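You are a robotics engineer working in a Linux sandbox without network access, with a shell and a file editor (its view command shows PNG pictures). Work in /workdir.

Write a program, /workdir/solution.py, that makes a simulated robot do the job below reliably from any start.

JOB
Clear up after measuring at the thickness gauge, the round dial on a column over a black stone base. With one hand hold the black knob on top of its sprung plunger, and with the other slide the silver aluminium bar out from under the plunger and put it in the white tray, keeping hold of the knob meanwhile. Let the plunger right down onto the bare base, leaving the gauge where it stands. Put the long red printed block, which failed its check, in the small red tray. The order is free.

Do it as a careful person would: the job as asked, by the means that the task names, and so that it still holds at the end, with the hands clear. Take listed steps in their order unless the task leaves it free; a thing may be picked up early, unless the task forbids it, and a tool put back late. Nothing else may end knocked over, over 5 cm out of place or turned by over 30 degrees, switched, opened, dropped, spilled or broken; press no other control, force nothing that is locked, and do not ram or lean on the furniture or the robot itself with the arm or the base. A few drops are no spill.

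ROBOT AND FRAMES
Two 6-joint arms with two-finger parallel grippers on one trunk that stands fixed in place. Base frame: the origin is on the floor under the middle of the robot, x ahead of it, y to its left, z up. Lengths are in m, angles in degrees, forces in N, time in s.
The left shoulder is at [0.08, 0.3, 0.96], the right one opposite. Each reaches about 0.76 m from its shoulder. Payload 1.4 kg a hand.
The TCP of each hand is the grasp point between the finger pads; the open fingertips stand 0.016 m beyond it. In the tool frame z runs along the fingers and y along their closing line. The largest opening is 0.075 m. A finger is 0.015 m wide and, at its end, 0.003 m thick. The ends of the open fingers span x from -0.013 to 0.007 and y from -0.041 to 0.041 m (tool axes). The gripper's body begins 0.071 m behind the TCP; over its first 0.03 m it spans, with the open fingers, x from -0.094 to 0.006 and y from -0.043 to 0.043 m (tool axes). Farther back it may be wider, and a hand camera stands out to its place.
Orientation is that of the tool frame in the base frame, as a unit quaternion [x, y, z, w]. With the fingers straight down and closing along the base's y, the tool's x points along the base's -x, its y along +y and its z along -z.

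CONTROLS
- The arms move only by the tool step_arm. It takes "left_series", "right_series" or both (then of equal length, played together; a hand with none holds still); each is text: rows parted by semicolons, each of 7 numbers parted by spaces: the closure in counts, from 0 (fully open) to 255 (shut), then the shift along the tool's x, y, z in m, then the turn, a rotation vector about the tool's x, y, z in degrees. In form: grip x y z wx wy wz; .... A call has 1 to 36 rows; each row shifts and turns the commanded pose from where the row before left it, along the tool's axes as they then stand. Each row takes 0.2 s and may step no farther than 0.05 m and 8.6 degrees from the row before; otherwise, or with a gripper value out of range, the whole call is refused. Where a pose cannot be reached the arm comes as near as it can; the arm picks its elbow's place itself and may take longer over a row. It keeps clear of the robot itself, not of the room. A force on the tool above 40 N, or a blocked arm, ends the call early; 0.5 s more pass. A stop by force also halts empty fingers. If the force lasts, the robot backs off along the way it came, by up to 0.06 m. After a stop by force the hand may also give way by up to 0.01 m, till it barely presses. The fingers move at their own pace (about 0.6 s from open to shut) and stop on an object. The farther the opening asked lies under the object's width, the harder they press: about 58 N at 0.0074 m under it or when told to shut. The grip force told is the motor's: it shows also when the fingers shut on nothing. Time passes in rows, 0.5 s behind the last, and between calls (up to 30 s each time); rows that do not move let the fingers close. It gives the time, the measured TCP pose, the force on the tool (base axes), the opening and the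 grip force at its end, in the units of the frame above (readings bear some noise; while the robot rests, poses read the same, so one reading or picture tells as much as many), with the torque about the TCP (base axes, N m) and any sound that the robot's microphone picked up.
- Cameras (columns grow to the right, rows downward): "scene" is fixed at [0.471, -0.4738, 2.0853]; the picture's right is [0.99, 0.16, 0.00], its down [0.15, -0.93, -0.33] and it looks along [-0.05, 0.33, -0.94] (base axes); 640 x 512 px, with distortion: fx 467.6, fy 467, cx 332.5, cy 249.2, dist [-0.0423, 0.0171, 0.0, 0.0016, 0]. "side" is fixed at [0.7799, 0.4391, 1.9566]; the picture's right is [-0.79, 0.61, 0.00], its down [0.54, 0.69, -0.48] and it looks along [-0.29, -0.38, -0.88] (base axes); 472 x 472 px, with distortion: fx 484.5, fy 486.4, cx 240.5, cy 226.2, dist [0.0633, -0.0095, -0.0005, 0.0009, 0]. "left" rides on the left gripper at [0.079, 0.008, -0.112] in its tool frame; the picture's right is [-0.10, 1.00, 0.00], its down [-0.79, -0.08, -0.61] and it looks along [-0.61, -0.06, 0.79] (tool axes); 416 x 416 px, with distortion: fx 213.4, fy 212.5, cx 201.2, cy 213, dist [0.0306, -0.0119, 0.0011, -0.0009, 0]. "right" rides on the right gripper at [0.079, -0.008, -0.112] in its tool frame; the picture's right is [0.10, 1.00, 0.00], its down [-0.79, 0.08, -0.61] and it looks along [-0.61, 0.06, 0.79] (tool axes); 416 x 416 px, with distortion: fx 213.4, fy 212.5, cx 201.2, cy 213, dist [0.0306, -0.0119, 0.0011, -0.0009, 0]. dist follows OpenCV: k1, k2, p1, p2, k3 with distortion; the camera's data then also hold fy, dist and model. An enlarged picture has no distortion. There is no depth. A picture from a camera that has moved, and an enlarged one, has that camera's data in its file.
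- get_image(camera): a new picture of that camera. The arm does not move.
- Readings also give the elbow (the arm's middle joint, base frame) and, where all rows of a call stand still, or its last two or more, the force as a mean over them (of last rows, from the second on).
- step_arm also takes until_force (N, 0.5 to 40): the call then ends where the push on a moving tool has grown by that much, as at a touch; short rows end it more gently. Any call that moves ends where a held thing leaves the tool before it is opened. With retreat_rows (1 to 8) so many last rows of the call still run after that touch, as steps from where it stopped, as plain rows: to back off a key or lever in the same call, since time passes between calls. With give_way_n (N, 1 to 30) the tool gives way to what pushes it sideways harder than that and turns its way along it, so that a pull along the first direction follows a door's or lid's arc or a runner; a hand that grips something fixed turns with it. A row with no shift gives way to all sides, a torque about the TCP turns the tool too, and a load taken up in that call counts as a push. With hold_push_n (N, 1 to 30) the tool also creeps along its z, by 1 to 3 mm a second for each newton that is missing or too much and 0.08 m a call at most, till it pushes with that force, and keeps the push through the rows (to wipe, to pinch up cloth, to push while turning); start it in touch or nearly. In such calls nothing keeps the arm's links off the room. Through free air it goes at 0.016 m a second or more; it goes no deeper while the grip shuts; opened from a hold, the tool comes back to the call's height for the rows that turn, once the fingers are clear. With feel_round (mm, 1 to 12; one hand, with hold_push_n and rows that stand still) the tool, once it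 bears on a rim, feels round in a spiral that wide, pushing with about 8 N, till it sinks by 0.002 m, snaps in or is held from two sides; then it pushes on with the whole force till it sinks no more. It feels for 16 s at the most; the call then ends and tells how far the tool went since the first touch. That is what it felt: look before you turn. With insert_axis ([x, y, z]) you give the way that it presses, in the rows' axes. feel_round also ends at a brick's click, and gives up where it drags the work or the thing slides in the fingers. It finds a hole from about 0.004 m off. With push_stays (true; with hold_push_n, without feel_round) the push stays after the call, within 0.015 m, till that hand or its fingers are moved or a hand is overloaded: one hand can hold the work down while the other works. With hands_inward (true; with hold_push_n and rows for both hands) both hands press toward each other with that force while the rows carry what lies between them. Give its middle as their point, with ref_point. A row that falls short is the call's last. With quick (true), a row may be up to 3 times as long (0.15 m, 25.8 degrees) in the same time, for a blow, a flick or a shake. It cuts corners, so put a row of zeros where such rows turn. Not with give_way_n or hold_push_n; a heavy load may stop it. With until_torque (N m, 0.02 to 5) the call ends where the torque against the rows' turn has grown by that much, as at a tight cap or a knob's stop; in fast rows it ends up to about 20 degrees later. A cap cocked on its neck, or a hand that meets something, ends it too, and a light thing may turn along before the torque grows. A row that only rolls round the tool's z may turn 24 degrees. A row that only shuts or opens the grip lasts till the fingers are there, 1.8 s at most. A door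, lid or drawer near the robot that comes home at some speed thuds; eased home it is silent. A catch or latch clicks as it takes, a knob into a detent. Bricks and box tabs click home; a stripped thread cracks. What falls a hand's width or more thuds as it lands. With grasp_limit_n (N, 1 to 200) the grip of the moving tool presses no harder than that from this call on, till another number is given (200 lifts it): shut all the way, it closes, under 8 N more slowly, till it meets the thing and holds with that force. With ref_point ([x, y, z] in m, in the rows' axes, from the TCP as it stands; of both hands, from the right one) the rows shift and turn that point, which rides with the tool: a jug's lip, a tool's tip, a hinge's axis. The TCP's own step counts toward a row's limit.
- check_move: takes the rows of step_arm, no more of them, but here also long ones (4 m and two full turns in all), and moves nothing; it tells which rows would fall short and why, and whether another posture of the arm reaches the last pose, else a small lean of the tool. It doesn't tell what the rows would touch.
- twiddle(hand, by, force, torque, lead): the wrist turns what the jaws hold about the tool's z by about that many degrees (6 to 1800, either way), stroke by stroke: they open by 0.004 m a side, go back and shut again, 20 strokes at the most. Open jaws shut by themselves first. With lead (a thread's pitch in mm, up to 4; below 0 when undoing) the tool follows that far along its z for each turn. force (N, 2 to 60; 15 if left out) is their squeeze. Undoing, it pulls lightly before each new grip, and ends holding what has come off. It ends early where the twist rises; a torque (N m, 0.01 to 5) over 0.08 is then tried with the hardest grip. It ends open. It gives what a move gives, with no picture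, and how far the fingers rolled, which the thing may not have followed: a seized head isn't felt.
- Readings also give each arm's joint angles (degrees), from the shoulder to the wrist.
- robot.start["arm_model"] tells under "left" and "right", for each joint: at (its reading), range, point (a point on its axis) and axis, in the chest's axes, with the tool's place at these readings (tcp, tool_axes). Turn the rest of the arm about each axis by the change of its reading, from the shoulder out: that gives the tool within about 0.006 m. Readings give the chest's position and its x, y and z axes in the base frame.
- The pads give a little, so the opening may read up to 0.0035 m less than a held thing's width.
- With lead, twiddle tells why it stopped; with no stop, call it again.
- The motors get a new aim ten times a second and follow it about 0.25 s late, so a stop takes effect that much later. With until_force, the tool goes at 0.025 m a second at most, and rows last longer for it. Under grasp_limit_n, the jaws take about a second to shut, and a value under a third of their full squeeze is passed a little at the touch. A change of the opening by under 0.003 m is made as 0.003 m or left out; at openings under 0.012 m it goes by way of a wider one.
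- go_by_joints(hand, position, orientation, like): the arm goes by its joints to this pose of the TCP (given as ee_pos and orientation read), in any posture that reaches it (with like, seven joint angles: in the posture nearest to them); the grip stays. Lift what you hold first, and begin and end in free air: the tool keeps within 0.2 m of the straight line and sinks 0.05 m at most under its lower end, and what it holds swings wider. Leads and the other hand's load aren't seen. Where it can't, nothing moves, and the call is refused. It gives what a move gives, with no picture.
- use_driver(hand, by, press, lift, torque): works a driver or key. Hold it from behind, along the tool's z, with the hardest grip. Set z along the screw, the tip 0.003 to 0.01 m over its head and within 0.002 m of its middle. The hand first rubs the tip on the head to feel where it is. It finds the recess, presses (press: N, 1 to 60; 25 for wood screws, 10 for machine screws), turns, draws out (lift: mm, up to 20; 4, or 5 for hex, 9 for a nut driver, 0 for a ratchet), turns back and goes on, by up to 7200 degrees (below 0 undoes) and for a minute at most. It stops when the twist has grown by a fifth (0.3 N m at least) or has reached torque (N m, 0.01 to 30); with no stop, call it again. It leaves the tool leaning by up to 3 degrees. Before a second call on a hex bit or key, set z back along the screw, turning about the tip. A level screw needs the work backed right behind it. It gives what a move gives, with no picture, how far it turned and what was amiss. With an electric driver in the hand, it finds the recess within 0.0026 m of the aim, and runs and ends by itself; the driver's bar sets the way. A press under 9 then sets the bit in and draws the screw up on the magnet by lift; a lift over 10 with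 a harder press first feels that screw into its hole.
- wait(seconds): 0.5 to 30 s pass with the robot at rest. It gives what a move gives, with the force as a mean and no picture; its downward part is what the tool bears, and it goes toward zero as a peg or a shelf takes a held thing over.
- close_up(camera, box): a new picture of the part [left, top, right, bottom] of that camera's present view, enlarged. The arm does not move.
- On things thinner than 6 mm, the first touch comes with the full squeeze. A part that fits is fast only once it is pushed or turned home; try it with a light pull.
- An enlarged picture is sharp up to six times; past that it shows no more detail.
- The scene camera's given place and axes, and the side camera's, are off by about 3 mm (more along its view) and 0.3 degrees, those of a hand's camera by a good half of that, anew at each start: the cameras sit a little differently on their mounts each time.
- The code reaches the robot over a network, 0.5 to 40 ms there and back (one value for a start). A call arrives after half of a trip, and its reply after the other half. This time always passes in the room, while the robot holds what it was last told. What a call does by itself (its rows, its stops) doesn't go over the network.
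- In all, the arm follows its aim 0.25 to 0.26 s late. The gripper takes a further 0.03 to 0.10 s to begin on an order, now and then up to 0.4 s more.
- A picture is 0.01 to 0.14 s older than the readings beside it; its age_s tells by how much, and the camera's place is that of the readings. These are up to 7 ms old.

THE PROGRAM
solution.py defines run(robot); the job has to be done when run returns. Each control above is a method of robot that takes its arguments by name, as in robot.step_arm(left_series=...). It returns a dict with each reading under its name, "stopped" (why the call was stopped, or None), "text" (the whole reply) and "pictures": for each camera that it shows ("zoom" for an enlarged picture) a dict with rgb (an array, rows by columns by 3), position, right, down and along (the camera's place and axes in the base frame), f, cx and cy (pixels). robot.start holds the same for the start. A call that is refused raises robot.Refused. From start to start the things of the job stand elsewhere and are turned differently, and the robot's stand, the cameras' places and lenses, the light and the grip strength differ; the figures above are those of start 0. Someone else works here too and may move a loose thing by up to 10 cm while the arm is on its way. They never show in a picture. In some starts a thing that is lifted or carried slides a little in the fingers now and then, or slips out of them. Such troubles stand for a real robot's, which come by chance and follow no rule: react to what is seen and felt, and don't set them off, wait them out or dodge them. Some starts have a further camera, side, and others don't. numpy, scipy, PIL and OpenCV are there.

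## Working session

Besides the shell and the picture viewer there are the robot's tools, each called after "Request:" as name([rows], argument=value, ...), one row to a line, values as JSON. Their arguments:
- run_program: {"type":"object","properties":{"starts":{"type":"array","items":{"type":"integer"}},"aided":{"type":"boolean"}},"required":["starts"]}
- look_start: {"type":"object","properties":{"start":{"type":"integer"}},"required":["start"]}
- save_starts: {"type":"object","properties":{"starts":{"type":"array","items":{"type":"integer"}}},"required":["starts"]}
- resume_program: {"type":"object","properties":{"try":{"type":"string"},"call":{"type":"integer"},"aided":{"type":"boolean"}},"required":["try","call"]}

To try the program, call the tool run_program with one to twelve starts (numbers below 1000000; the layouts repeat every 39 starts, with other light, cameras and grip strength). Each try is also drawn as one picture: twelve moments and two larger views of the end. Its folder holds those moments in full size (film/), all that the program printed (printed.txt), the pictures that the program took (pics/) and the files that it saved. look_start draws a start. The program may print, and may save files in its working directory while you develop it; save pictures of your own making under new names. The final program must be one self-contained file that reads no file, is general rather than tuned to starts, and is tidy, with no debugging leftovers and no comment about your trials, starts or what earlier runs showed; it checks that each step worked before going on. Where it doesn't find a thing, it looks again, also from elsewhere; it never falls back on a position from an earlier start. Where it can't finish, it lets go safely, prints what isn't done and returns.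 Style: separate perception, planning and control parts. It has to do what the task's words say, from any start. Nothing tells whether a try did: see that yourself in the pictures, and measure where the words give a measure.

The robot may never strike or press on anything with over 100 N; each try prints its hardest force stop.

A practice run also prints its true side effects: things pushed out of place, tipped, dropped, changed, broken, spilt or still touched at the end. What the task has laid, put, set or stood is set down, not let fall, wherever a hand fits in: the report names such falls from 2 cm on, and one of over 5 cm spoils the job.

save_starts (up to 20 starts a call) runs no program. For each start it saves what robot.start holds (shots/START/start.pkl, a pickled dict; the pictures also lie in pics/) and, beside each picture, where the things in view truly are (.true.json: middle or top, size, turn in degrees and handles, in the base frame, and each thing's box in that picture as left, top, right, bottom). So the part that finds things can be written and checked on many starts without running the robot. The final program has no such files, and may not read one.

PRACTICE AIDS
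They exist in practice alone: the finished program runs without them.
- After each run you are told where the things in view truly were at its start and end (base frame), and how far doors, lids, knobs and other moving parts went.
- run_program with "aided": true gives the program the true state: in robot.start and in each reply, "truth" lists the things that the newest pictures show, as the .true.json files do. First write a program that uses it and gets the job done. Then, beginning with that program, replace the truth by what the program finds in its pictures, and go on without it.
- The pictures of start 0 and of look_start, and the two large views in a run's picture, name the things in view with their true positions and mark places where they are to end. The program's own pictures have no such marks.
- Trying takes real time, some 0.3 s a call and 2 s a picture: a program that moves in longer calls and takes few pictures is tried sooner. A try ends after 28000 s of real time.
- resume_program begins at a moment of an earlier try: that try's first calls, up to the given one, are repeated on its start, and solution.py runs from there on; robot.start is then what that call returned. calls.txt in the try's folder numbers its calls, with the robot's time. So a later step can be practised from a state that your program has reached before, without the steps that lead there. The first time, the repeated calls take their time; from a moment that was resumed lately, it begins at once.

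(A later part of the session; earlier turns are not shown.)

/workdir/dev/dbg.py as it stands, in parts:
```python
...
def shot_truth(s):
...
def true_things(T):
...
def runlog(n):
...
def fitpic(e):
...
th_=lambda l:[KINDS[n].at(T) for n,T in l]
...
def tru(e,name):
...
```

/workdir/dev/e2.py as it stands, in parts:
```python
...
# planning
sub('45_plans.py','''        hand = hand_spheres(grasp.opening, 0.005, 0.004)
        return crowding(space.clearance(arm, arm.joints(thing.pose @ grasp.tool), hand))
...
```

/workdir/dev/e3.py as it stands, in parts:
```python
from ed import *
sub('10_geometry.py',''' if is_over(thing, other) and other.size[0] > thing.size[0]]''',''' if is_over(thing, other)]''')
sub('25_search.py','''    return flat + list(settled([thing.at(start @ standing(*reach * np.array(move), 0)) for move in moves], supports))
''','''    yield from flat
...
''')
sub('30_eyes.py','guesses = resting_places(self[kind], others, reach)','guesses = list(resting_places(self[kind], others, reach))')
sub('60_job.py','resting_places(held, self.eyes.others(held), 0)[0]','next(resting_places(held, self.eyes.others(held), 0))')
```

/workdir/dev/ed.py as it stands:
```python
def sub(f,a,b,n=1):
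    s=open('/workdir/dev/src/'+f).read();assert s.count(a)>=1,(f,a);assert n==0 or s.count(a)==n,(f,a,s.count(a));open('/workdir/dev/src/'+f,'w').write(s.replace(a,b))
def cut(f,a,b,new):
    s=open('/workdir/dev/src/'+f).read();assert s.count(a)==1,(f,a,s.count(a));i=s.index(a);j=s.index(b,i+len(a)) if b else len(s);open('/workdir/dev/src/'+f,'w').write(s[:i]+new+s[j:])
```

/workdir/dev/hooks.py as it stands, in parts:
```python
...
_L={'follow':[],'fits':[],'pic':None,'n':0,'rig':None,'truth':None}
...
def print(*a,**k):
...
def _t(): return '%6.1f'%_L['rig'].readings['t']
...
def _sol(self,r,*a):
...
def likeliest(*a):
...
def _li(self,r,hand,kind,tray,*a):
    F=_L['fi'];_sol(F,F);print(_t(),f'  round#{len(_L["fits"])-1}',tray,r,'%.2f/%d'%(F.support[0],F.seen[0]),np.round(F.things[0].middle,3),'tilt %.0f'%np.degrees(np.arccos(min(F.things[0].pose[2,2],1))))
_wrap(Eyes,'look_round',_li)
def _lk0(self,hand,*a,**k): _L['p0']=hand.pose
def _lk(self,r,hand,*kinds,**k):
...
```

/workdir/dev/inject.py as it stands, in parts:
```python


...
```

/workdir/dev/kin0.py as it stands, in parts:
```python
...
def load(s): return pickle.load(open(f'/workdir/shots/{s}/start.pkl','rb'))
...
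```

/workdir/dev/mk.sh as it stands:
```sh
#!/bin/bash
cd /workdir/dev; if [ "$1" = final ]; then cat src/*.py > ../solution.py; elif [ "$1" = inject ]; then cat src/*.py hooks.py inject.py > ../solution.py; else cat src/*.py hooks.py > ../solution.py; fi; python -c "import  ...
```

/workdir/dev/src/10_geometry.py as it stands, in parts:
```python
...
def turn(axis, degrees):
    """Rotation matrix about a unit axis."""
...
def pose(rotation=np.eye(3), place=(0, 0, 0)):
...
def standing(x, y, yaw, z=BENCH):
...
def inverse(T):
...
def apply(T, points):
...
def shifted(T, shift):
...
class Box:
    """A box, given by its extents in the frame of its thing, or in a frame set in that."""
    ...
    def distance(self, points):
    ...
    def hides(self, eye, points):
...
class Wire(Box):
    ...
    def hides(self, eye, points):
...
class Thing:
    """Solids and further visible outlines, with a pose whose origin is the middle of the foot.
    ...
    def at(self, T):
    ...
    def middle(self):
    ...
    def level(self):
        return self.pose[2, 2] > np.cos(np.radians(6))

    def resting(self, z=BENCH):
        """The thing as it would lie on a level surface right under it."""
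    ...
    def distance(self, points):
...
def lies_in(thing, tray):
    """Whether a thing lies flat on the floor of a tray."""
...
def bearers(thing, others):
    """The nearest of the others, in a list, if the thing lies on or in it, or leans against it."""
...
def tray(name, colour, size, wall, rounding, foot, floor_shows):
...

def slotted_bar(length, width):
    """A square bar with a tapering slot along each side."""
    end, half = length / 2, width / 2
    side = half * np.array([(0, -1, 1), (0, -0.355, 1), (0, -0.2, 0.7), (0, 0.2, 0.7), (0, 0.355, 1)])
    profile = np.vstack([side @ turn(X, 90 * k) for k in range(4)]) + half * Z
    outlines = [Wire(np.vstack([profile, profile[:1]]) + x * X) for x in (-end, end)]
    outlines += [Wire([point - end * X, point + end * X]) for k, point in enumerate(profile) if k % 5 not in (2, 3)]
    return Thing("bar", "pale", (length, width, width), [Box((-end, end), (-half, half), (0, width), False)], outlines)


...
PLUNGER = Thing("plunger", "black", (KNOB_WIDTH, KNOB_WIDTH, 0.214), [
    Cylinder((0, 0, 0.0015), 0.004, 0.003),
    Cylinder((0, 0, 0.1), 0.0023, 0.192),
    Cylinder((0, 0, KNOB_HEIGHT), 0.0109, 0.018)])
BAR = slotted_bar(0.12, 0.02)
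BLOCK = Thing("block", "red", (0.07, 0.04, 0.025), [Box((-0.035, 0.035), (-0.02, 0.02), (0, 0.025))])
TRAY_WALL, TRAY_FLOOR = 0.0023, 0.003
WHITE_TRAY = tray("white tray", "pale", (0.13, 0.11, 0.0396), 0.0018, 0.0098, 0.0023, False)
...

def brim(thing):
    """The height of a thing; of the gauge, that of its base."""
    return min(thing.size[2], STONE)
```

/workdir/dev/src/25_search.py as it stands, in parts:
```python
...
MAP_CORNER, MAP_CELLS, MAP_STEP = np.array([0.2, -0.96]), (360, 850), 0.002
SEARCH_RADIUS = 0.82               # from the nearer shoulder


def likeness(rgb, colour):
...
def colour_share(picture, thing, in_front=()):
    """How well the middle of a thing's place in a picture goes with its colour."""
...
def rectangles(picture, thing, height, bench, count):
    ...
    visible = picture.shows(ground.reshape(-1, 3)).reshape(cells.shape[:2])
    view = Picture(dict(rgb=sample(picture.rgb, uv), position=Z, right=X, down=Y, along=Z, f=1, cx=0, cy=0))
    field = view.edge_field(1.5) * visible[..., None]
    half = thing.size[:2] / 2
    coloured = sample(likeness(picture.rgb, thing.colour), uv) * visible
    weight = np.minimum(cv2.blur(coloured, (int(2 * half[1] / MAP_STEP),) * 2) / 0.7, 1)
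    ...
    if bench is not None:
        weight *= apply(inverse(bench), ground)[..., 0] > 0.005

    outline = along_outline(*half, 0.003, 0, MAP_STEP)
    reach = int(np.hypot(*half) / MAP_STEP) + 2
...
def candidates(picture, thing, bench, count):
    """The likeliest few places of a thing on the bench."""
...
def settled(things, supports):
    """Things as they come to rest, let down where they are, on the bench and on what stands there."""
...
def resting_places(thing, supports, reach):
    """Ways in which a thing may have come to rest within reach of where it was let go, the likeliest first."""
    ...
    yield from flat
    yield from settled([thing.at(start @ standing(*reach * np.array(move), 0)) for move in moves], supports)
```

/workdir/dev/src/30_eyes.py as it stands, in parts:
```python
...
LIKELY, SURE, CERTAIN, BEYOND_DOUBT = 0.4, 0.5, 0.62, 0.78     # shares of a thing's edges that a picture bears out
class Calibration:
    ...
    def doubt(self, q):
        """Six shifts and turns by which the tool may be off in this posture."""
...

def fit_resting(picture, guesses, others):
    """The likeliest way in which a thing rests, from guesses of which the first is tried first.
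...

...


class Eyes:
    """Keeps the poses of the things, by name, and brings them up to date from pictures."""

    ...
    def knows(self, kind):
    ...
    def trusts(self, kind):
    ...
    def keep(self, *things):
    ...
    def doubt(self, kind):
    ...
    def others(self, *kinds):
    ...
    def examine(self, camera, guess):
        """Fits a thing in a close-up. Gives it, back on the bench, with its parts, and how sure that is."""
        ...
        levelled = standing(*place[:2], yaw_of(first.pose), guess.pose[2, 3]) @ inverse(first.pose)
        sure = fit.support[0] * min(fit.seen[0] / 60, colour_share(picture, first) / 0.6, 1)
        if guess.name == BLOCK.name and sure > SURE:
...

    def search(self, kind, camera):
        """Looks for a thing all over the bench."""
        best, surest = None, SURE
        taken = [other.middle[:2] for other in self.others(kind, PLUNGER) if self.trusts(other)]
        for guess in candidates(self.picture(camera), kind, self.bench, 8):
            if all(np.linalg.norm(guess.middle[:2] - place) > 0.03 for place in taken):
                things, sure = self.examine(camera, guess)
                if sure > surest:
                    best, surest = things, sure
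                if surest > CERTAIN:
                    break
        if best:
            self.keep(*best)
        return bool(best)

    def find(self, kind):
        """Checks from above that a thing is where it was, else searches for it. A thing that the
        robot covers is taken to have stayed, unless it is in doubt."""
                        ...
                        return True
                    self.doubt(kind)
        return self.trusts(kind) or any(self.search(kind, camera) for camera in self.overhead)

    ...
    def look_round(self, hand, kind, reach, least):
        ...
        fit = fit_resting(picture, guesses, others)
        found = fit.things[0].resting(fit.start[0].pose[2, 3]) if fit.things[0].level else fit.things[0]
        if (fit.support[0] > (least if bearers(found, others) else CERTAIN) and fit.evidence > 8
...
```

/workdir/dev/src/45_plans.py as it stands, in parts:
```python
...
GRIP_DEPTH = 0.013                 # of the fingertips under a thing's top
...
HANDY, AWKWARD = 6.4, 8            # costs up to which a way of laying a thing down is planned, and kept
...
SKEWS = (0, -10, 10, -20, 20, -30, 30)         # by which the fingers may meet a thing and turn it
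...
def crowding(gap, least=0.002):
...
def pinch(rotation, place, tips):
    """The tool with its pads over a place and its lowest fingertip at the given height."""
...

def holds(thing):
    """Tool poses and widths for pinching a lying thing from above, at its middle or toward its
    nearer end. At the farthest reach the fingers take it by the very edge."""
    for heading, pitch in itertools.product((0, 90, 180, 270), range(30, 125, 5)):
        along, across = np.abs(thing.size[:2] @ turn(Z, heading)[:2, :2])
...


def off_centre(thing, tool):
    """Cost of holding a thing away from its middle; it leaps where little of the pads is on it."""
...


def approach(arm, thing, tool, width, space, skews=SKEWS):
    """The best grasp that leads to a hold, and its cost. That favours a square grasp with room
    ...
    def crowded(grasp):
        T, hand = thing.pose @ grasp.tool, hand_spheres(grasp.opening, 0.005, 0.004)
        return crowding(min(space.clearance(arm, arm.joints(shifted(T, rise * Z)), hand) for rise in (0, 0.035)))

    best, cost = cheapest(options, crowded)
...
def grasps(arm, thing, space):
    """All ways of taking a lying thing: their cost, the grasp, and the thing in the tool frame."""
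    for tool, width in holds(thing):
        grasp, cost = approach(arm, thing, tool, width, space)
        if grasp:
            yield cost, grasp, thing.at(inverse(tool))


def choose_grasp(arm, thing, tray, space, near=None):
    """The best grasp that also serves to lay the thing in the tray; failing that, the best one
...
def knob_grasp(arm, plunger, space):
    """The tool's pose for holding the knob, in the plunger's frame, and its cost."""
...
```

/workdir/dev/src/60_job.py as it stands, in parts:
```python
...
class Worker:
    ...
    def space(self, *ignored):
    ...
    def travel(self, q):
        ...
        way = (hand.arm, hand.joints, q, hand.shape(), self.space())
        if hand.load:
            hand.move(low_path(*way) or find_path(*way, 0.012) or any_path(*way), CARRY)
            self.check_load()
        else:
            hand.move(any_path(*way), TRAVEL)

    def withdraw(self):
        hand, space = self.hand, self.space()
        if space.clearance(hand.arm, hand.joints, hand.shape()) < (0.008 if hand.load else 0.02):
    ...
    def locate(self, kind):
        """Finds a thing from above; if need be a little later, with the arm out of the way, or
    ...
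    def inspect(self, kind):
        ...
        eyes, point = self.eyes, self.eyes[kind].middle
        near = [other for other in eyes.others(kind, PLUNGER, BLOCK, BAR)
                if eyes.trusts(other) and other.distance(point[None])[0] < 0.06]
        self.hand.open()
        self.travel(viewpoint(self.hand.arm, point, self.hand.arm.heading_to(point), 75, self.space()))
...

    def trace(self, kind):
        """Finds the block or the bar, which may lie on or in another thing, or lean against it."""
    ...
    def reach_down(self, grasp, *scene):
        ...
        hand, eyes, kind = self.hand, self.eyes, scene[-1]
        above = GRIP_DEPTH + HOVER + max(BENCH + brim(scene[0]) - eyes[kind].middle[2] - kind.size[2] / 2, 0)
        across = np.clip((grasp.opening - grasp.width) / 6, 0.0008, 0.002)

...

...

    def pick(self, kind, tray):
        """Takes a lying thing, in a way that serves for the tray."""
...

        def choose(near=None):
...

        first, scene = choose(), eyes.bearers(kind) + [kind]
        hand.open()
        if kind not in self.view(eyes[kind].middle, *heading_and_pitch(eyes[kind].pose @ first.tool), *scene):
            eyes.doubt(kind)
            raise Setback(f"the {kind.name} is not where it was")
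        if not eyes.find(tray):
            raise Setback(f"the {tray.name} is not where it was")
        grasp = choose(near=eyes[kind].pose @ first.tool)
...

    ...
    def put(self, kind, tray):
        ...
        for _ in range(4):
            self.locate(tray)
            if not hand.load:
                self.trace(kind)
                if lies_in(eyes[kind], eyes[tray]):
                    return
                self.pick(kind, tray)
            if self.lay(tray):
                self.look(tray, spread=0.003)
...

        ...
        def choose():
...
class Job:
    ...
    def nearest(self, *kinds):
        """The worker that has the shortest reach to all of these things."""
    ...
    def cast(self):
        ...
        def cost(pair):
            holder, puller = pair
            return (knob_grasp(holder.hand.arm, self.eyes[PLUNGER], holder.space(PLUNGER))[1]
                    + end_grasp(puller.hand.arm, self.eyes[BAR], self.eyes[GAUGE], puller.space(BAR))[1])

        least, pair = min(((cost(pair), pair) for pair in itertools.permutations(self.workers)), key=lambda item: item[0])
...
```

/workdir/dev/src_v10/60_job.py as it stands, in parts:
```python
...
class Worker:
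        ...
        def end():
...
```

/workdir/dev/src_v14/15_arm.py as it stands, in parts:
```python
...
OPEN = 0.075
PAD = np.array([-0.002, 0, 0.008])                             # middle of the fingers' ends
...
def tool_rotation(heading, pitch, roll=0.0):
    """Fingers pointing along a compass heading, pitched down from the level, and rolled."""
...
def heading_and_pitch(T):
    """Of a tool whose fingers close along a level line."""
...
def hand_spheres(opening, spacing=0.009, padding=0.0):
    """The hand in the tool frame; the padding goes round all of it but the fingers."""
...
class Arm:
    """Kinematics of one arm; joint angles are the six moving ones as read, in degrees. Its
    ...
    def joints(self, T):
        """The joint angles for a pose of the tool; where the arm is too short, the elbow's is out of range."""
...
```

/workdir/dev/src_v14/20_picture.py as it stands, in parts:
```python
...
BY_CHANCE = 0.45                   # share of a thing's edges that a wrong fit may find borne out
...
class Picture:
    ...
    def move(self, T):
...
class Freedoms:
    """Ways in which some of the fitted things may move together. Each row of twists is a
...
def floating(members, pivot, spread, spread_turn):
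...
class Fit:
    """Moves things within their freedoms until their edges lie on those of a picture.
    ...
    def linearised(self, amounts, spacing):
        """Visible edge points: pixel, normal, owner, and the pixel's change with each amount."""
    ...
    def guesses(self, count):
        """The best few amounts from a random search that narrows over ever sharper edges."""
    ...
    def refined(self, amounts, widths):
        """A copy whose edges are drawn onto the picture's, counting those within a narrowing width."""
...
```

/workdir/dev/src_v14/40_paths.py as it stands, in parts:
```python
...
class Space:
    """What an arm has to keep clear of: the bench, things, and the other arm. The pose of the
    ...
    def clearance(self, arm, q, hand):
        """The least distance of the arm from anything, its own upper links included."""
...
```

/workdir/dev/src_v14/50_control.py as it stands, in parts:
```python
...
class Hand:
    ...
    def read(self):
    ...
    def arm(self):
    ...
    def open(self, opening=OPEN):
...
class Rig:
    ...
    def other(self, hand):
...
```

View /workdir/view/a.png

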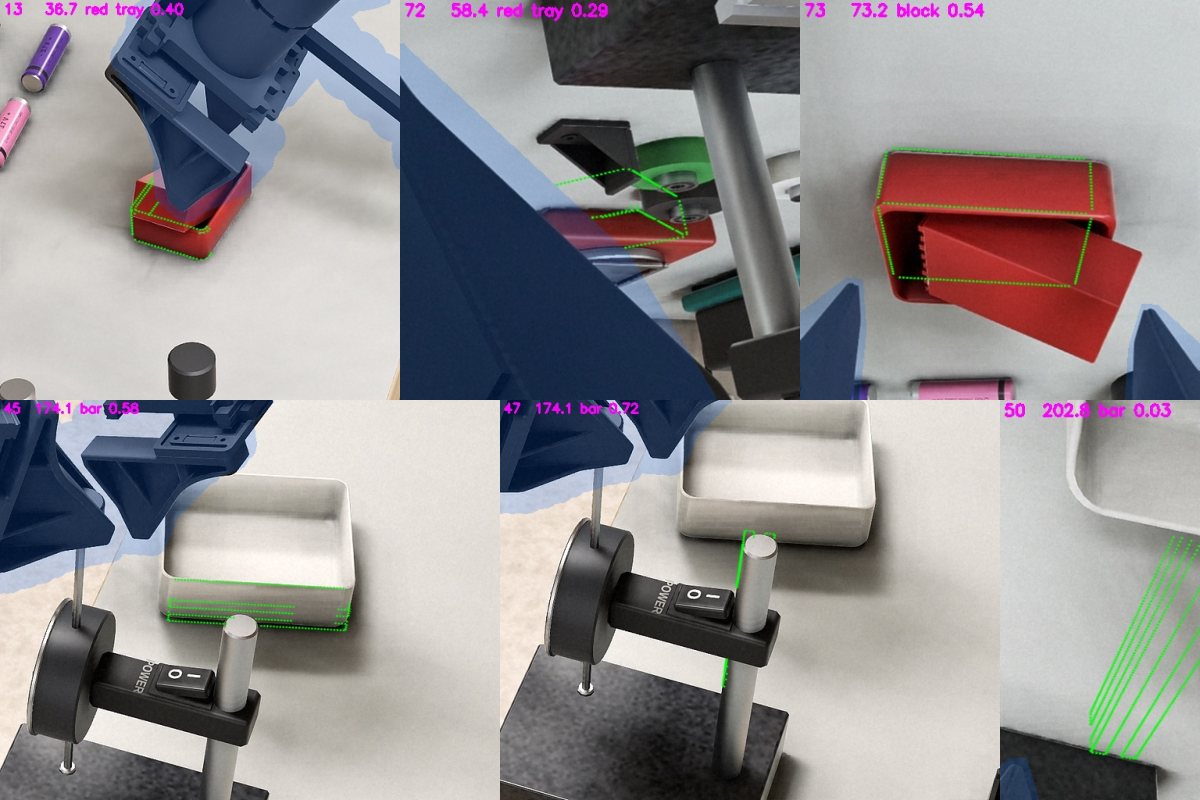

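```bash
cd /workdir/dev; cat > e4.py <<'EOF'
from ed import *
sub('10_geometry.py','return self.pose[2, 2] > np.cos(np.radians(6))','return bool(self.pose[2, 2] > np.cos(np.radians(6)))')
sub('10_geometry.py','''BLOCK = Thing("block", "red", (0.07, 0.04, 0.025), [Box((-0.035, 0.035), (-0.02, 0.02), (0, 0.025))])
''','''BLOCK, BLOCK_ON_SIDE = block(0.07, 0.04, 0.025), block(0.07, 0.025, 0.04)
''')
sub('10_geometry.py','''def slotted_bar(length, width):''','''def block(length, width, height):
    solid = Box((-length / 2, length / 2), (-width / 2, width / 2), (0, height))
    return Thing("block", "red", (length, width, height), [solid])


def slotted_bar(length, width):''')
sub('10_geometry.py','''def brim(thing):''','''def stances(kind):
    """The shapes that a thing has as it lies on one or another of its faces."""
    return [BLOCK, BLOCK_ON_SIDE] if kind.name == BLOCK.name else [kind]


def brim(thing):''')
sub('25_search.py','''        weight *= apply(inverse(bench), ground)[..., 0] > 0.005
''','''        depth = apply(inverse(bench), ground)[..., 0]
        weight *= (depth > 0.005) & (depth < SEARCH_DEPTH)
''')
sub('25_search.py','''SEARCH_RADIUS = 0.82               # from the nearer shoulder
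''','''SEARCH_RADIUS = 0.82               # from the nearer shoulder
SEARCH_DEPTH = 0.36                # from the bench's front edge
''')
sub('25_search.py','''    yield from settled([thing.at(start @ standing(*reach * np.array(move), 0)) for move in moves], supports)
''','''    places = [start @ standing(*reach * np.array(move), 0) for move in moves]
    yield from settled([shape.at(place) for shape in stances(thing) for place in places], supports)
''')
cut('30_eyes.py','def fit_resting(','class Eyes:','''def shows_through(picture, thing, trays):
    """The share of the edges of trays behind a thing that the picture shows all the same."""
    bare, behind = (Fit(picture, trays, [], front).refined(np.zeros(0), (1.5,)) for front in ([], [thing]))
    return (bare.support @ bare.seen - behind.support @ behind.seen) / (bare.seen.sum() - behind.seen.sum() + 20)


def fit_resting(picture, guesses, others):
    """The likeliest way in which a thing rests, or None; the first guess may settle it. Edges
    that the trays among the other things account for do not count."""
    trays, masked = [other for other in others if len(other.walls)], copy.deepcopy(picture)
    for column, row in Fit(picture, trays, []).linearised(np.zeros(0), 2)[0].round().astype(int).tolist():
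        cv2.circle(masked.covered, (column, row), 2, 1, -1)
    fits = []
    for guess in guesses:
        level = Freedoms([0], guess.middle, np.diag([0.005, 0.005, 0.001, 0.7, 0.7, 5]))
        fit = likeliest(masked, [guess], level if guess.level else floating([0], guess.middle, 0.003, 4), others)
        found = fit.things[0]
        if found.level == guess.level and shows_through(picture, found, trays) < BY_CHANCE:
            if guess is guesses[0] and fit.support[0] - fit.clash > BEYOND_DOUBT:
                return fit
            fits.append((colour_share(picture, found), fit))
    least = max([0.5, *(share - 0.15 for share, _ in fits)])
    return max((fit for share, fit in fits if share > least), key=lambda fit: fit.evidence, default=None)


''')
cut('30_eyes.py','''        found = fit.things[0].resting(fit.start''','''        self.doubt(kind)
        return False''','''        if fit and fit.evidence > 8:
            found = fit.things[0].resting(fit.start[0].pose[2, 3]) if fit.things[0].level else fit.things[0]
            if fit.support[0] > (least if bearers(found, others) else CERTAIN):
                self.keep(found)
                return True
''')
sub('30_eyes.py','sure = fit.support[0] * min(','sure = (fit.support[0] - fit.clash) * min(')
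cut('30_eyes.py','    def search(self, kind, camera):','    def find(self','''    def search(self, kind, camera):
        """Looks for a thing all over the bench."""
        picture, best, surest = self.picture(camera), None, SURE
        known = [other for other in self.others(kind, PLUNGER) if self.trusts(other)]
        for guess in (guess for shape in stances(kind) for guess in candidates(picture, shape, self.bench, 8)):
            if not any(np.linalg.norm((guess.middle - other.middle)[:2]) < 0.03
                       or other.hides(picture.eye, guess.middle[None] + brim(guess) / 2 * Z)[0] for other in known):
                things, sure = self.examine(camera, guess)
                if sure > surest:
                    best, surest = things, sure
                if surest > CERTAIN:
                    break
        if best:
            self.keep(*best)
        return bool(best)

''')
open('hooks.py','w').write(open('/workdir/dev/hooks.py').read()) if 0 else 0
s=open('hooks.py').read()
s=s.replace("    F=_L['fi'];_sol(F,F)","    F=_L['fi']\n    if F is None: return print(_t(),'  round none')\n    _sol(F,F)")
open('hooks.py','w').write(s)
EOF
python e4.py
cat > q7.py <<'EOF'
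from dbg import *
for d,ks in(('016_start299',(14,21)),('016_start300',(14,21)),('016_start302',(21,22,60)),('016_start306',None),('016_start304',None),('015_start253',(24,41)),('015_start255',(18,34)),('015_start257',(20,)),('015_start241',(63,))):
    L=runlog(d)
    if ks is None: ks=[int(l.split('#')[1].split()[0]) for l in open(glob.glob('/workdir/runs/'+d)[0]+'/log.txt') if 'round#' in l][:4]
    for k in ks:
        e=L['fits'][k];p=fitpic(e);th=th_(e['start'])[0];bl=th_(e['bl']);b=tru(e,th.name)
        cov=p.covered.copy();p.covered=cv2.morphologyEx(cov,cv2.MORPH_OPEN,np.ones((11,11),np.uint8))
        trays=[t for t in bl if len(t.walls)];old=th_(e['end'])[0];t0=time.time()
        G=fit_resting(p,list(resting_places(th,bl,0.054 if d=='016_start299' else 0.021)),bl)
        print(d,k,th.name,'old %.2f through %.2f |'%(e['support'][0],shows_through(p,old,trays)),end=' ')
        if G: t=G.things[0];print('%.2f/%d ev %.0f through %.2f'%(G.support[0],G.seen[0],G.evidence,shows_through(p,t,trays)),t.size[2],np.round(t.middle,3),end=' ')
        print('true',b and (b['centre'],b.get('tilt')),'%.0fs'%(time.time()-t0),flush=True)
EOF
export OMP_NUM_THREADS=1 OPENBLAS_NUM_THREADS=1; timeout 560 python q7.py
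```

```text
016_start299 14 block old 0.62 through 0.61 | true ([0.615, -0.345, 0.88], 90) 18s
016_start299 21 block old 0.73 through 0.52 | 0.33/119 ev -19 through 0.36 0.025 [ 0.62  -0.402  0.876] true ([0.615, -0.345, 0.88], 90) 18s
016_start300 14 block old 0.89 through 0.12 | 0.90/193 ev 87 through 0.12 0.025 [ 0.666 -0.441  0.887] true ([0.67, -0.435, 0.887], 19) 17s
016_start300 21 block old 0.90 through 0.04 | 0.90/130 ev 59 through 0.04 0.025 [ 0.67  -0.444  0.875] true ([0.677, -0.44, 0.876], 0) 1s
016_start302 21 block old 0.11 through 0.56 | true None 16s
016_start302 22 block old 0.71 through 0.00 | 0.71/168 ev 44 through 0.00 0.025 [ 0.641 -0.254  0.871] true None 13s
016_start302 60 block old 0.88 through 0.08 | 0.88/136 ev 58 through 0.18 0.025 [ 0.605 -0.35   0.876] true ([0.609, -0.349, 0.885], 180) 1s
016_start306 17 block old 0.86 through 0.02 | 0.87/242 ev 101 through 0.02 0.025 [ 0.564 -0.357  0.888] true ([0.56, -0.365, 0.887], 25) 1s
016_start306 25 block old 0.92 through 0.04 | 0.94/165 ev 81 through 0.04 0.025 [ 0.594 -0.417  0.876] true ([0.589, -0.423, 0.876], 0) 1s
016_start306 43 bar old 0.35 through 0.65 | true ([0.555, 0.17, 0.87], 90) 12s
016_start306 44 bar old 0.32 through 0.62 | true ([0.555, 0.17, 0.87], 90) 9s
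016_start304 15 block old 0.90 through 0.19 | 0.90/254 ev 115 through 0.19 0.025 [ 0.597 -0.319  0.888] true ([0.597, -0.32, 0.889], 22) 18s
016_start304 26 block old 0.89 through 0.10 | 0.89/204 ev 89 through 0.10 0.025 [ 0.601 -0.316  0.877] true ([0.6, -0.316, 0.876], 0) 1s
016_start304 41 bar old 0.10 through 0.63 | 0.07/522 ev -198 through 0.44 0.02 [0.528 0.201 0.87 ] true ([0.266, 0.096, 0.01], 0) 15s
016_start304 42 bar old 0.16 through 0.52 | 0.25/434 ev -87 through 0.00 0.02 [0.455 0.233 0.87 ] true ([0.266, 0.096, 0.01], 0) 12s
015_start253 24 block old 0.93 through 0.13 | 0.93/205 ev 98 through 0.13 0.025 [ 0.615 -0.244  0.876] true ([0.611, -0.245, 0.876], 0) 1s
015_start253 41 bar old 0.71 through 0.00 | 0.71/280 ev 74 through 0.00 0.02 [0.598 0.228 0.876] true ([0.583, 0.235, 0.874], 0) 10s
015_start255 18 block old 0.85 through 0.31 | 0.82/103 ev 38 through 0.42 0.025 [ 0.672 -0.312  0.876] true ([0.675, -0.315, 0.876], 0) 1s
015_start255 34 bar old 0.83 through 0.00 | 0.83/144 ev 54 through 0.00 0.02 [0.557 0.414 0.873] true ([0.557, 0.411, 0.874], 0) 1s
015_start257 20 block old 0.66 through 0.63 | true ([0.695, -0.375, 0.887], 0) 13s
015_start241 63 block old 0.93 through 0.20 | 0.94/81 ev 39 through 0.18 0.025 [ 0.569 -0.688  0.876] true ([0.57, -0.694, 0.876], 0) 1s
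```

```bash
cd /workdir/dev; cat > q8.py <<'EOF'
from dbg import *
import dbg
st=shows_through
dbg.shows_through=lambda *a:0
# empty trays seen by hand cameras: what would a false thing score?
n=0
for d in sorted(glob.glob('/workdir/runs/01[56]*')):
    L=pickle.load(open(d+'/log.pkl','rb'));done=set()
    for k,e in enumerate(L['fits']):
        names=[n for n,T in e['end']]
        if e['cam'] not in('left','right') or len(names)!=1 or not names[0].endswith('tray') or names[0] in done or e['support'][0]<0.55: continue
        kind=BLOCK if names[0][0]=='r' else BAR
        b=tru(e,kind.name);tr=th_(e['end'])[0]
        if b and np.linalg.norm(np.array(b['centre'][:2])-tr.middle[:2])<0.07 and not(d.endswith('299') and k>12): continue
        if not b: continue
        done.add(names[0]);p=fitpic(e);M=tr.resting().pose@inverse(tr.pose);p.move(M);tr=tr.at(M@tr.pose)
        th=kind.at(tr.pose@standing(0,0,0 if kind is BLOCK else 40,0.02))
        G=fit_resting(p,list(resting_places(th,[tr],0.021)),[tr])
        print(d[-12:],k,kind.name,G and '%.2f/%d ev %.0f through %.2f %s'%(G.support[0],G.seen[0],G.evidence,st(p,G.things[0],[tr]),lies_in(G.things[0],tr)),flush=True)
EOF
export OMP_NUM_THREADS=1 OPENBLAS_NUM_THREADS=1; timeout 560 python q8.py
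```

```text
015_start238 23 bar 0.38/376 ev -27 through 0.00 False
015_start241 50 block 0.63/33 ev 6 through 0.00 True
015_start241 66 bar 0.38/386 ev -26 through 0.00 False
015_start266 9 block 0.17/24 ev -7 through 0.74 True
016_start299 13 block 0.64/157 ev 29 through 0.63 False
016_start299 67 bar 0.03/290 ev -121 through 0.00 False
016_start301 65 block 0.85/34 ev 14 through 0.00 True
016_start302 64 bar 0.21/431 ev -102 through 0.24 False
016_start304 40 bar 0.02/366 ev -158 through 0.00 False
016_start306 42 bar 0.05/205 ev -82 through 0.38 False
```

```bash
cd /workdir/dev; cat > e5.py <<'EOF'
from ed import *
sub('30_eyes.py','shows_through(picture, found, trays) < BY_CHANCE','shows_through(picture, found, trays) < SURE')
sub('30_eyes.py','if fit and fit.evidence > 8:','if fit and fit.evidence > 15:')
cut('45_plans.py','def holds(thing):','def off_centre(','''def holds(thing, leaning=False):
    """Tool poses and widths for pinching a lying thing from above, at its middle or toward its
    nearer end. At the farthest reach the fingers take it by the very edge. Of a leaning thing
    they may take the farther end, and less of its height."""
    for heading, pitch in itertools.product((0, 90, 180, 270), range(30, 125, 10 if leaning else 5)):
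        along, across = np.abs(thing.size[:2] @ turn(Z, heading)[:2, :2])
        offsets = [0, 0.27 * along] if along > across and (pitch < 60 or leaning) else [0]
        offsets += [-0.27 * along] if leaning else [along / 2 - 0.007] if pitch < 40 else []
        for offset, depth in itertools.product(offsets, (GRIP_DEPTH, 0.008)[:1 + leaning]) if across < OPEN else ():
            place = -offset * turn(Z, heading)[:2, 0]
            yield pinch(tool_rotation(heading, pitch), place, thing.size[2] - depth), across


''')
sub('45_plans.py','''        T, hand = thing.pose @ grasp.tool, hand_spheres(grasp.opening, 0.005, 0.004)
        return crowding(min(space.clearance(arm, arm.joints(shifted(T, rise * Z)), hand) for rise in (0, 0.035)))
''','''        stages = [(0, grasp.opening)]
        stages += [] if thing.level else [(0.035, grasp.opening), (0, (grasp.opening + width) / 2), (0, width)]
        return crowding(min(space.clearance(arm, arm.joints(shifted(thing.pose @ grasp.tool, rise * Z)),
                                            hand_spheres(opening, 0.005, 0.004)) for rise, opening in stages))
''')
sub('45_plans.py','''    for tool, width in holds(thing):
        grasp, cost = approach(arm, thing, tool, width, space)
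''','''    for tool, width in holds(thing, not thing.level):
        grasp, cost = approach(arm, thing, tool, width, space, SKEWS if thing.level else SKEWS[:3])
''')
sub('60_job.py','''        near = [other for other in eyes.others(kind, PLUNGER, BLOCK, BAR)
                if eyes.trusts(other) and other.distance(point[None])[0] < 0.06]
''','''        near = [other for other in eyes.others(PLUNGER, BLOCK, BAR) if other.distance(point[None])[0] < 0.06]
''')
sub('60_job.py','''            self.locate(tray)
            if not hand.load:
                self.trace(kind)
                if lies_in(eyes[kind], eyes[tray]):
                    return
                self.pick(kind, tray)
''','''            if hand.load:
                self.locate(tray)
            else:
                self.trace(kind)
                if eyes.knows(tray) and lies_in(eyes[kind], eyes[tray]):
                    return
                self.pick(kind, tray)
''')
sub('60_job.py','''        first, scene = choose(), eyes.bearers(kind) + [kind]
        hand.open()
''','''        scene = eyes.bearers(kind) + [kind]
        if scene[0].name != tray.name:
            self.locate(tray)
        first = choose()
        hand.open()
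''')
sub('60_job.py','''        if not eyes.find(tray):
''','''        if scene[0].name != tray.name and not eyes.find(tray):
''')
sub('60_job.py','eyes[kind].middle[2] - kind.size[2] / 2, 0)','apply(eyes[kind].pose, eyes[kind].size * Z)[2], 0)')
sub('60_job.py','''            return (knob_grasp(holder.hand.arm, self.eyes[PLUNGER], holder.space(PLUNGER))[1]
''','''            return (knob_grasp(holder.hand.arm, self.eyes[PLUNGER], holder.space(PLUNGER))[1]
                    + AWKWARD * (puller is not self.nearest(WHITE_TRAY))
''')
EOF
python e5.py
cat > q9.py <<'EOF'
from dbg import *
for d,k,side in(('016_start300',14,'right'),('016_start306',17,'right'),('016_start304',15,'right'),('015_start257',20,'right'),('014_start202',24,'right')):
    e=runlog(d)['fits'][k];ts=th_(e['end']);bl=th_(e['bl']);th=ts[-1];oth=[t for t in ts[:-1]+bl];tr=[t for t in oth if t.name=='red tray'][0]
    g=[t for t in oth if t.name=='gauge'][0];sp=Space(oth,g.pose@pose(place=-0.08*X));arm=Arm(side);t0=time.time()
    G=list(grasps(arm,th,sp));t1=time.time()
    gr=choose_grasp(arm,th,tr,sp)
    print(d,'tilt %.0f'%np.degrees(np.arccos(th.pose[2,2])),len(G),'%.0fs %.0fs'%(t1-t0,time.time()-t1),gr and ('w%.0f o%.0f hp%s pad %s'%(gr.width*1e3,gr.opening*1e3,np.round(heading_and_pitch(gr.tool)),np.round(1e3*apply(gr.tool,PAD))),np.round(heading_and_pitch(th.pose@gr.tool)),'roll %.0f'%np.degrees(np.arcsin((th.pose@gr.tool)[2,1]))))
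EOF
export OMP_NUM_THREADS=1 OPENBLAS_NUM_THREADS=1; timeout 560 python q9.py; awk '$1+0>=37 && $1+0<=120' ../runs/016_start306/log.txt | grep -E "plan|grip|round|SETB" | cut -c1-110;  awk '$1+0>=41 && $1+0<=120' ../runs/016_start304/log.txt | grep -E "plan|grip|round|SETB" | cut -c1-110
```

```text
016_start300 tilt 19 0 0s 0s None
016_start306 tilt 23 91 1s 2s ('w40 o66 hp[ 0. 60.] pad [ 0.  0. 28.]', array([-76.,  37.]), 'roll 3')
016_start304 tilt 23 6 0s 0s ('w40 o66 hp[ 0. 40.] pad [-19.   0.  28.]', array([11., 63.]), 'roll -0')
015_start257 tilt 5 9 0s 0s ('w40 o66 hp[ 0. 35.] pad [-19.   0.  23.]', array([-8., 40.]), 'roll 1')
014_start202 tilt 1 6 0s 0s ('w40 o66 hp[ 0. 35.] pad [ 0.  0. 23.]', array([-8., 34.]), 'roll -1')
  37.7 SETBACK injected drop of block
  45.0   round#17 0.021 True 0.86/246 [ 0.564 -0.357  0.888] tilt 23
  45.0    plan choose_grasp w40 o66 hp[ 0. 60.] x0
  59.6    plan choose_grasp w40 o66 hp[ 0. 60.] x0
  78.4    grip r (40,) 39.3 35.0
  96.2   round#25 0.021 True 0.92/170 [ 0.594 -0.417  0.876] tilt 1
  96.2    plan end_grasp w20 o40 hp[ 0. 28.] x-48 c1.2
  96.2    plan end_grasp w20 o40 hp[180.  36.] x48 c0.7
  96.2    plan end_grasp w20 o40 hp[180.  36.] x48 c0.7
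  96.2    plan end_grasp w20 o40 hp[180.  38.] x16 c0.6
  41.0 SETBACK injected drop of block
  45.1   round#15 0.021 True 0.90/257 [ 0.597 -0.319  0.888] tilt 23
  45.1    plan choose_grasp w40 o66 hp[ 0. 40.] x-19
  57.1    plan choose_grasp w40 o66 hp[ 0. 40.] x-19
  71.7    grip r (40,) 39.3 35.8
  90.4 SETBACK the red tray is not where it was
  96.3   round#26 0.021 True 0.89/214 [ 0.601 -0.316  0.877] tilt 0
  96.3    plan end_grasp w20 o40 hp[ 0. 28.] x-48 c1.1
  96.3    plan end_grasp w20 o40 hp[180.  40.] x48 c1.0
  96.3    plan end_grasp w20 o40 hp[180.  40.] x48 c1.0
  96.3    plan end_grasp w20 o40 hp[180.  40.] x16 c0.7
 117.4    grip r (20,) 21.5 20.4
 117.4    plan end_grasp w20 o40 hp[180.  40.] x48 c0.9
```

```bash
cd /workdir/dev; python - <<'EOF'
from ed import *
sub('45_plans.py',', space, SKEWS if thing.level else SKEWS[:3])',', space)')
sub('45_plans.py','range(30, 125, 10 if leaning else 5)','range(30, 125, 5)')
EOF
export OMP_NUM_THREADS=1 OPENBLAS_NUM_THREADS=1; timeout 560 python q9.py; cat > q10.py <<'EOF'
from dbg import *
import sys
rng=np.random.default_rng(1);res=[]
for lay in (0,1,2,3,5,8,9,12,14,16,19,21,22,24,26,27,28,33,35,37):
    o=true_things(shot_truth(lay));tr=o['red tray'];g=o['gauge'];oth=[o[k] for k in('gauge','plunger','bar','white tray','red tray')];sp=Space(oth,g.pose@pose(place=-0.08*X));arm=Arm('right')
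    for i in range(3):
        T=tr.pose@standing(*rng.normal(0,0.012,2),rng.choice([0,0,90])*0+rng.normal(0,18),0)
        th=next(settled([BLOCK.at(T)],[tr]))
        if lies_in(th,tr): continue
        t0=time.time();gr=choose_grasp(arm,th,tr,sp);n=len(list(grasps(arm,th,sp)))
        print(lay,'tilt %.0f z %.3f'%(np.degrees(np.arccos(th.pose[2,2])),th.middle[2]),n,'%.0fs'%(time.time()-t0),gr and ('w%.0f o%.0f hp%s pad %s roll %.0f'%(gr.width*1e3,gr.opening*1e3,np.round(heading_and_pitch(gr.tool)),np.round(1e3*apply(gr.tool,PAD)),np.degrees(np.arcsin((th.pose@gr.tool)[2,1])))),flush=True)
EOF
timeout 500 python q10.py | cut -c1-100 | awk 'NR%2==0'
```

```text
016_start300 tilt 19 4 0s 1s ('w40 o75 hp[20. 30.] pad [-19.   0.  23.]', array([-43.,  48.]), 'roll 6')
016_start306 tilt 23 246 2s 4s ('w40 o66 hp[ 0. 60.] pad [ 0.  0. 28.]', array([-76.,  37.]), 'roll 3')
016_start304 tilt 23 11 1s 1s ('w40 o66 hp[ 0. 40.] pad [-19.   0.  28.]', array([11., 63.]), 'roll -0')
015_start257 tilt 5 9 0s 0s ('w40 o66 hp[ 0. 35.] pad [-19.   0.  23.]', array([-8., 40.]), 'roll 1')
014_start202 tilt 1 6 0s 0s ('w40 o66 hp[ 0. 35.] pad [ 0.  0. 23.]', array([-8., 34.]), 'roll -1')
0 tilt 29 z 0.893 126 8s w40 o66 hp[180.  55.] pad [-19.   0.  28.] roll 10
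1 tilt 28 z 0.893 14 4s w40 o75 hp[20. 55.] pad [ 0.  0. 28.] roll 8
1 tilt 22 z 0.888 0 1s None
2 tilt 30 z 0.892 44 5s w40 o66 hp[180.  60.] pad [ 0.  0. 28.] roll 0
3 tilt 0 z 0.898 37 1s w40 o66 hp[ 0. 55.] pad [-19.   0.  23.] roll 0
3 tilt 0 z 0.898 18 1s w40 o66 hp[ 0. 55.] pad [-19.   0.  23.] roll 0
5 tilt 38 z 0.885 25 9s w70 o75 hp[90. 95.] pad [ 0. 11. 26.] roll 0
8 tilt 34 z 0.896 154 14s w40 o52 hp[ 0. 60.] pad [ 0.  0. 28.] roll 26
8 tilt 44 z 0.886 0 1s None
9 tilt 0 z 0.898 28 1s w40 o66 hp[ 0. 50.] pad [-19.   0.  23.] roll 0
12 tilt 33 z 0.888 17 4s w40 o66 hp[ 0. 55.] pad [-19.   0.  28.] roll -32
12 tilt 0 z 0.898 31 1s w40 o66 hp[ 0. 55.] pad [-19.   0.  23.] roll 0
14 tilt 30 z 0.894 24 3s w40 o66 hp[180.  50.] pad [19. -0. 28.] roll -19
16 tilt 33 z 0.893 0 1s None
16 tilt 49 z 0.894 0 1s None
19 tilt 42 z 0.886 0 3s None
21 tilt 30 z 0.894 9 3s w40 o71 hp[-170.   50.] pad [-19.   0.  28.] roll -21
21 tilt 4 z 0.898 18 1s w40 o66 hp[180.  40.] pad [19. -0. 23.] roll 4
22 tilt 27 z 0.893 0 1s None
24 tilt 27 z 0.892 7 3s w40 o71 hp[-170.   50.] pad [-19.   0.  28.] roll -13
24 tilt 24 z 0.891 1 1s w40 o75 hp[-160.   30.] pad [19. -0. 23.] roll -1
26 tilt 48 z 0.897 34 3s w40 o71 hp[-10.  45.] pad [-19.  -0.  28.] roll 34
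27 tilt 37 z 0.895 23 8s w40 o66 hp[180.  70.] pad [ 0.  0. 27.] roll -2
27 tilt 0 z 0.898 17 1s w40 o71 hp[-170.   45.] pad [ 0.  0. 23.] roll 0
28 tilt 43 z 0.890 0 1s None
33 tilt 28 z 0.892 56 5s w40 o66 hp[ 0. 60.] pad [19.  0. 28.] roll -6
33 tilt 29 z 0.893 64 4s w40 o71 hp[10. 40.] pad [-19.   0.  28.] roll 14
35 tilt 0 z 0.898 24 1s w70 o75 hp[90. 50.] pad [ 0.  0. 23.] roll 0
37 tilt 0 z 0.898 18 1s w40 o66 hp[ 0. 55.] pad [-19.   0.  23.] roll 0
37 tilt 0 z 0.898 34 1s w40 o66 hp[ 0. 55.] pad [-19.   0.  23.] roll 0
```

```bash
cd /workdir/dev; ./mk.sh inject
```

```text
2582 ../solution.py
```

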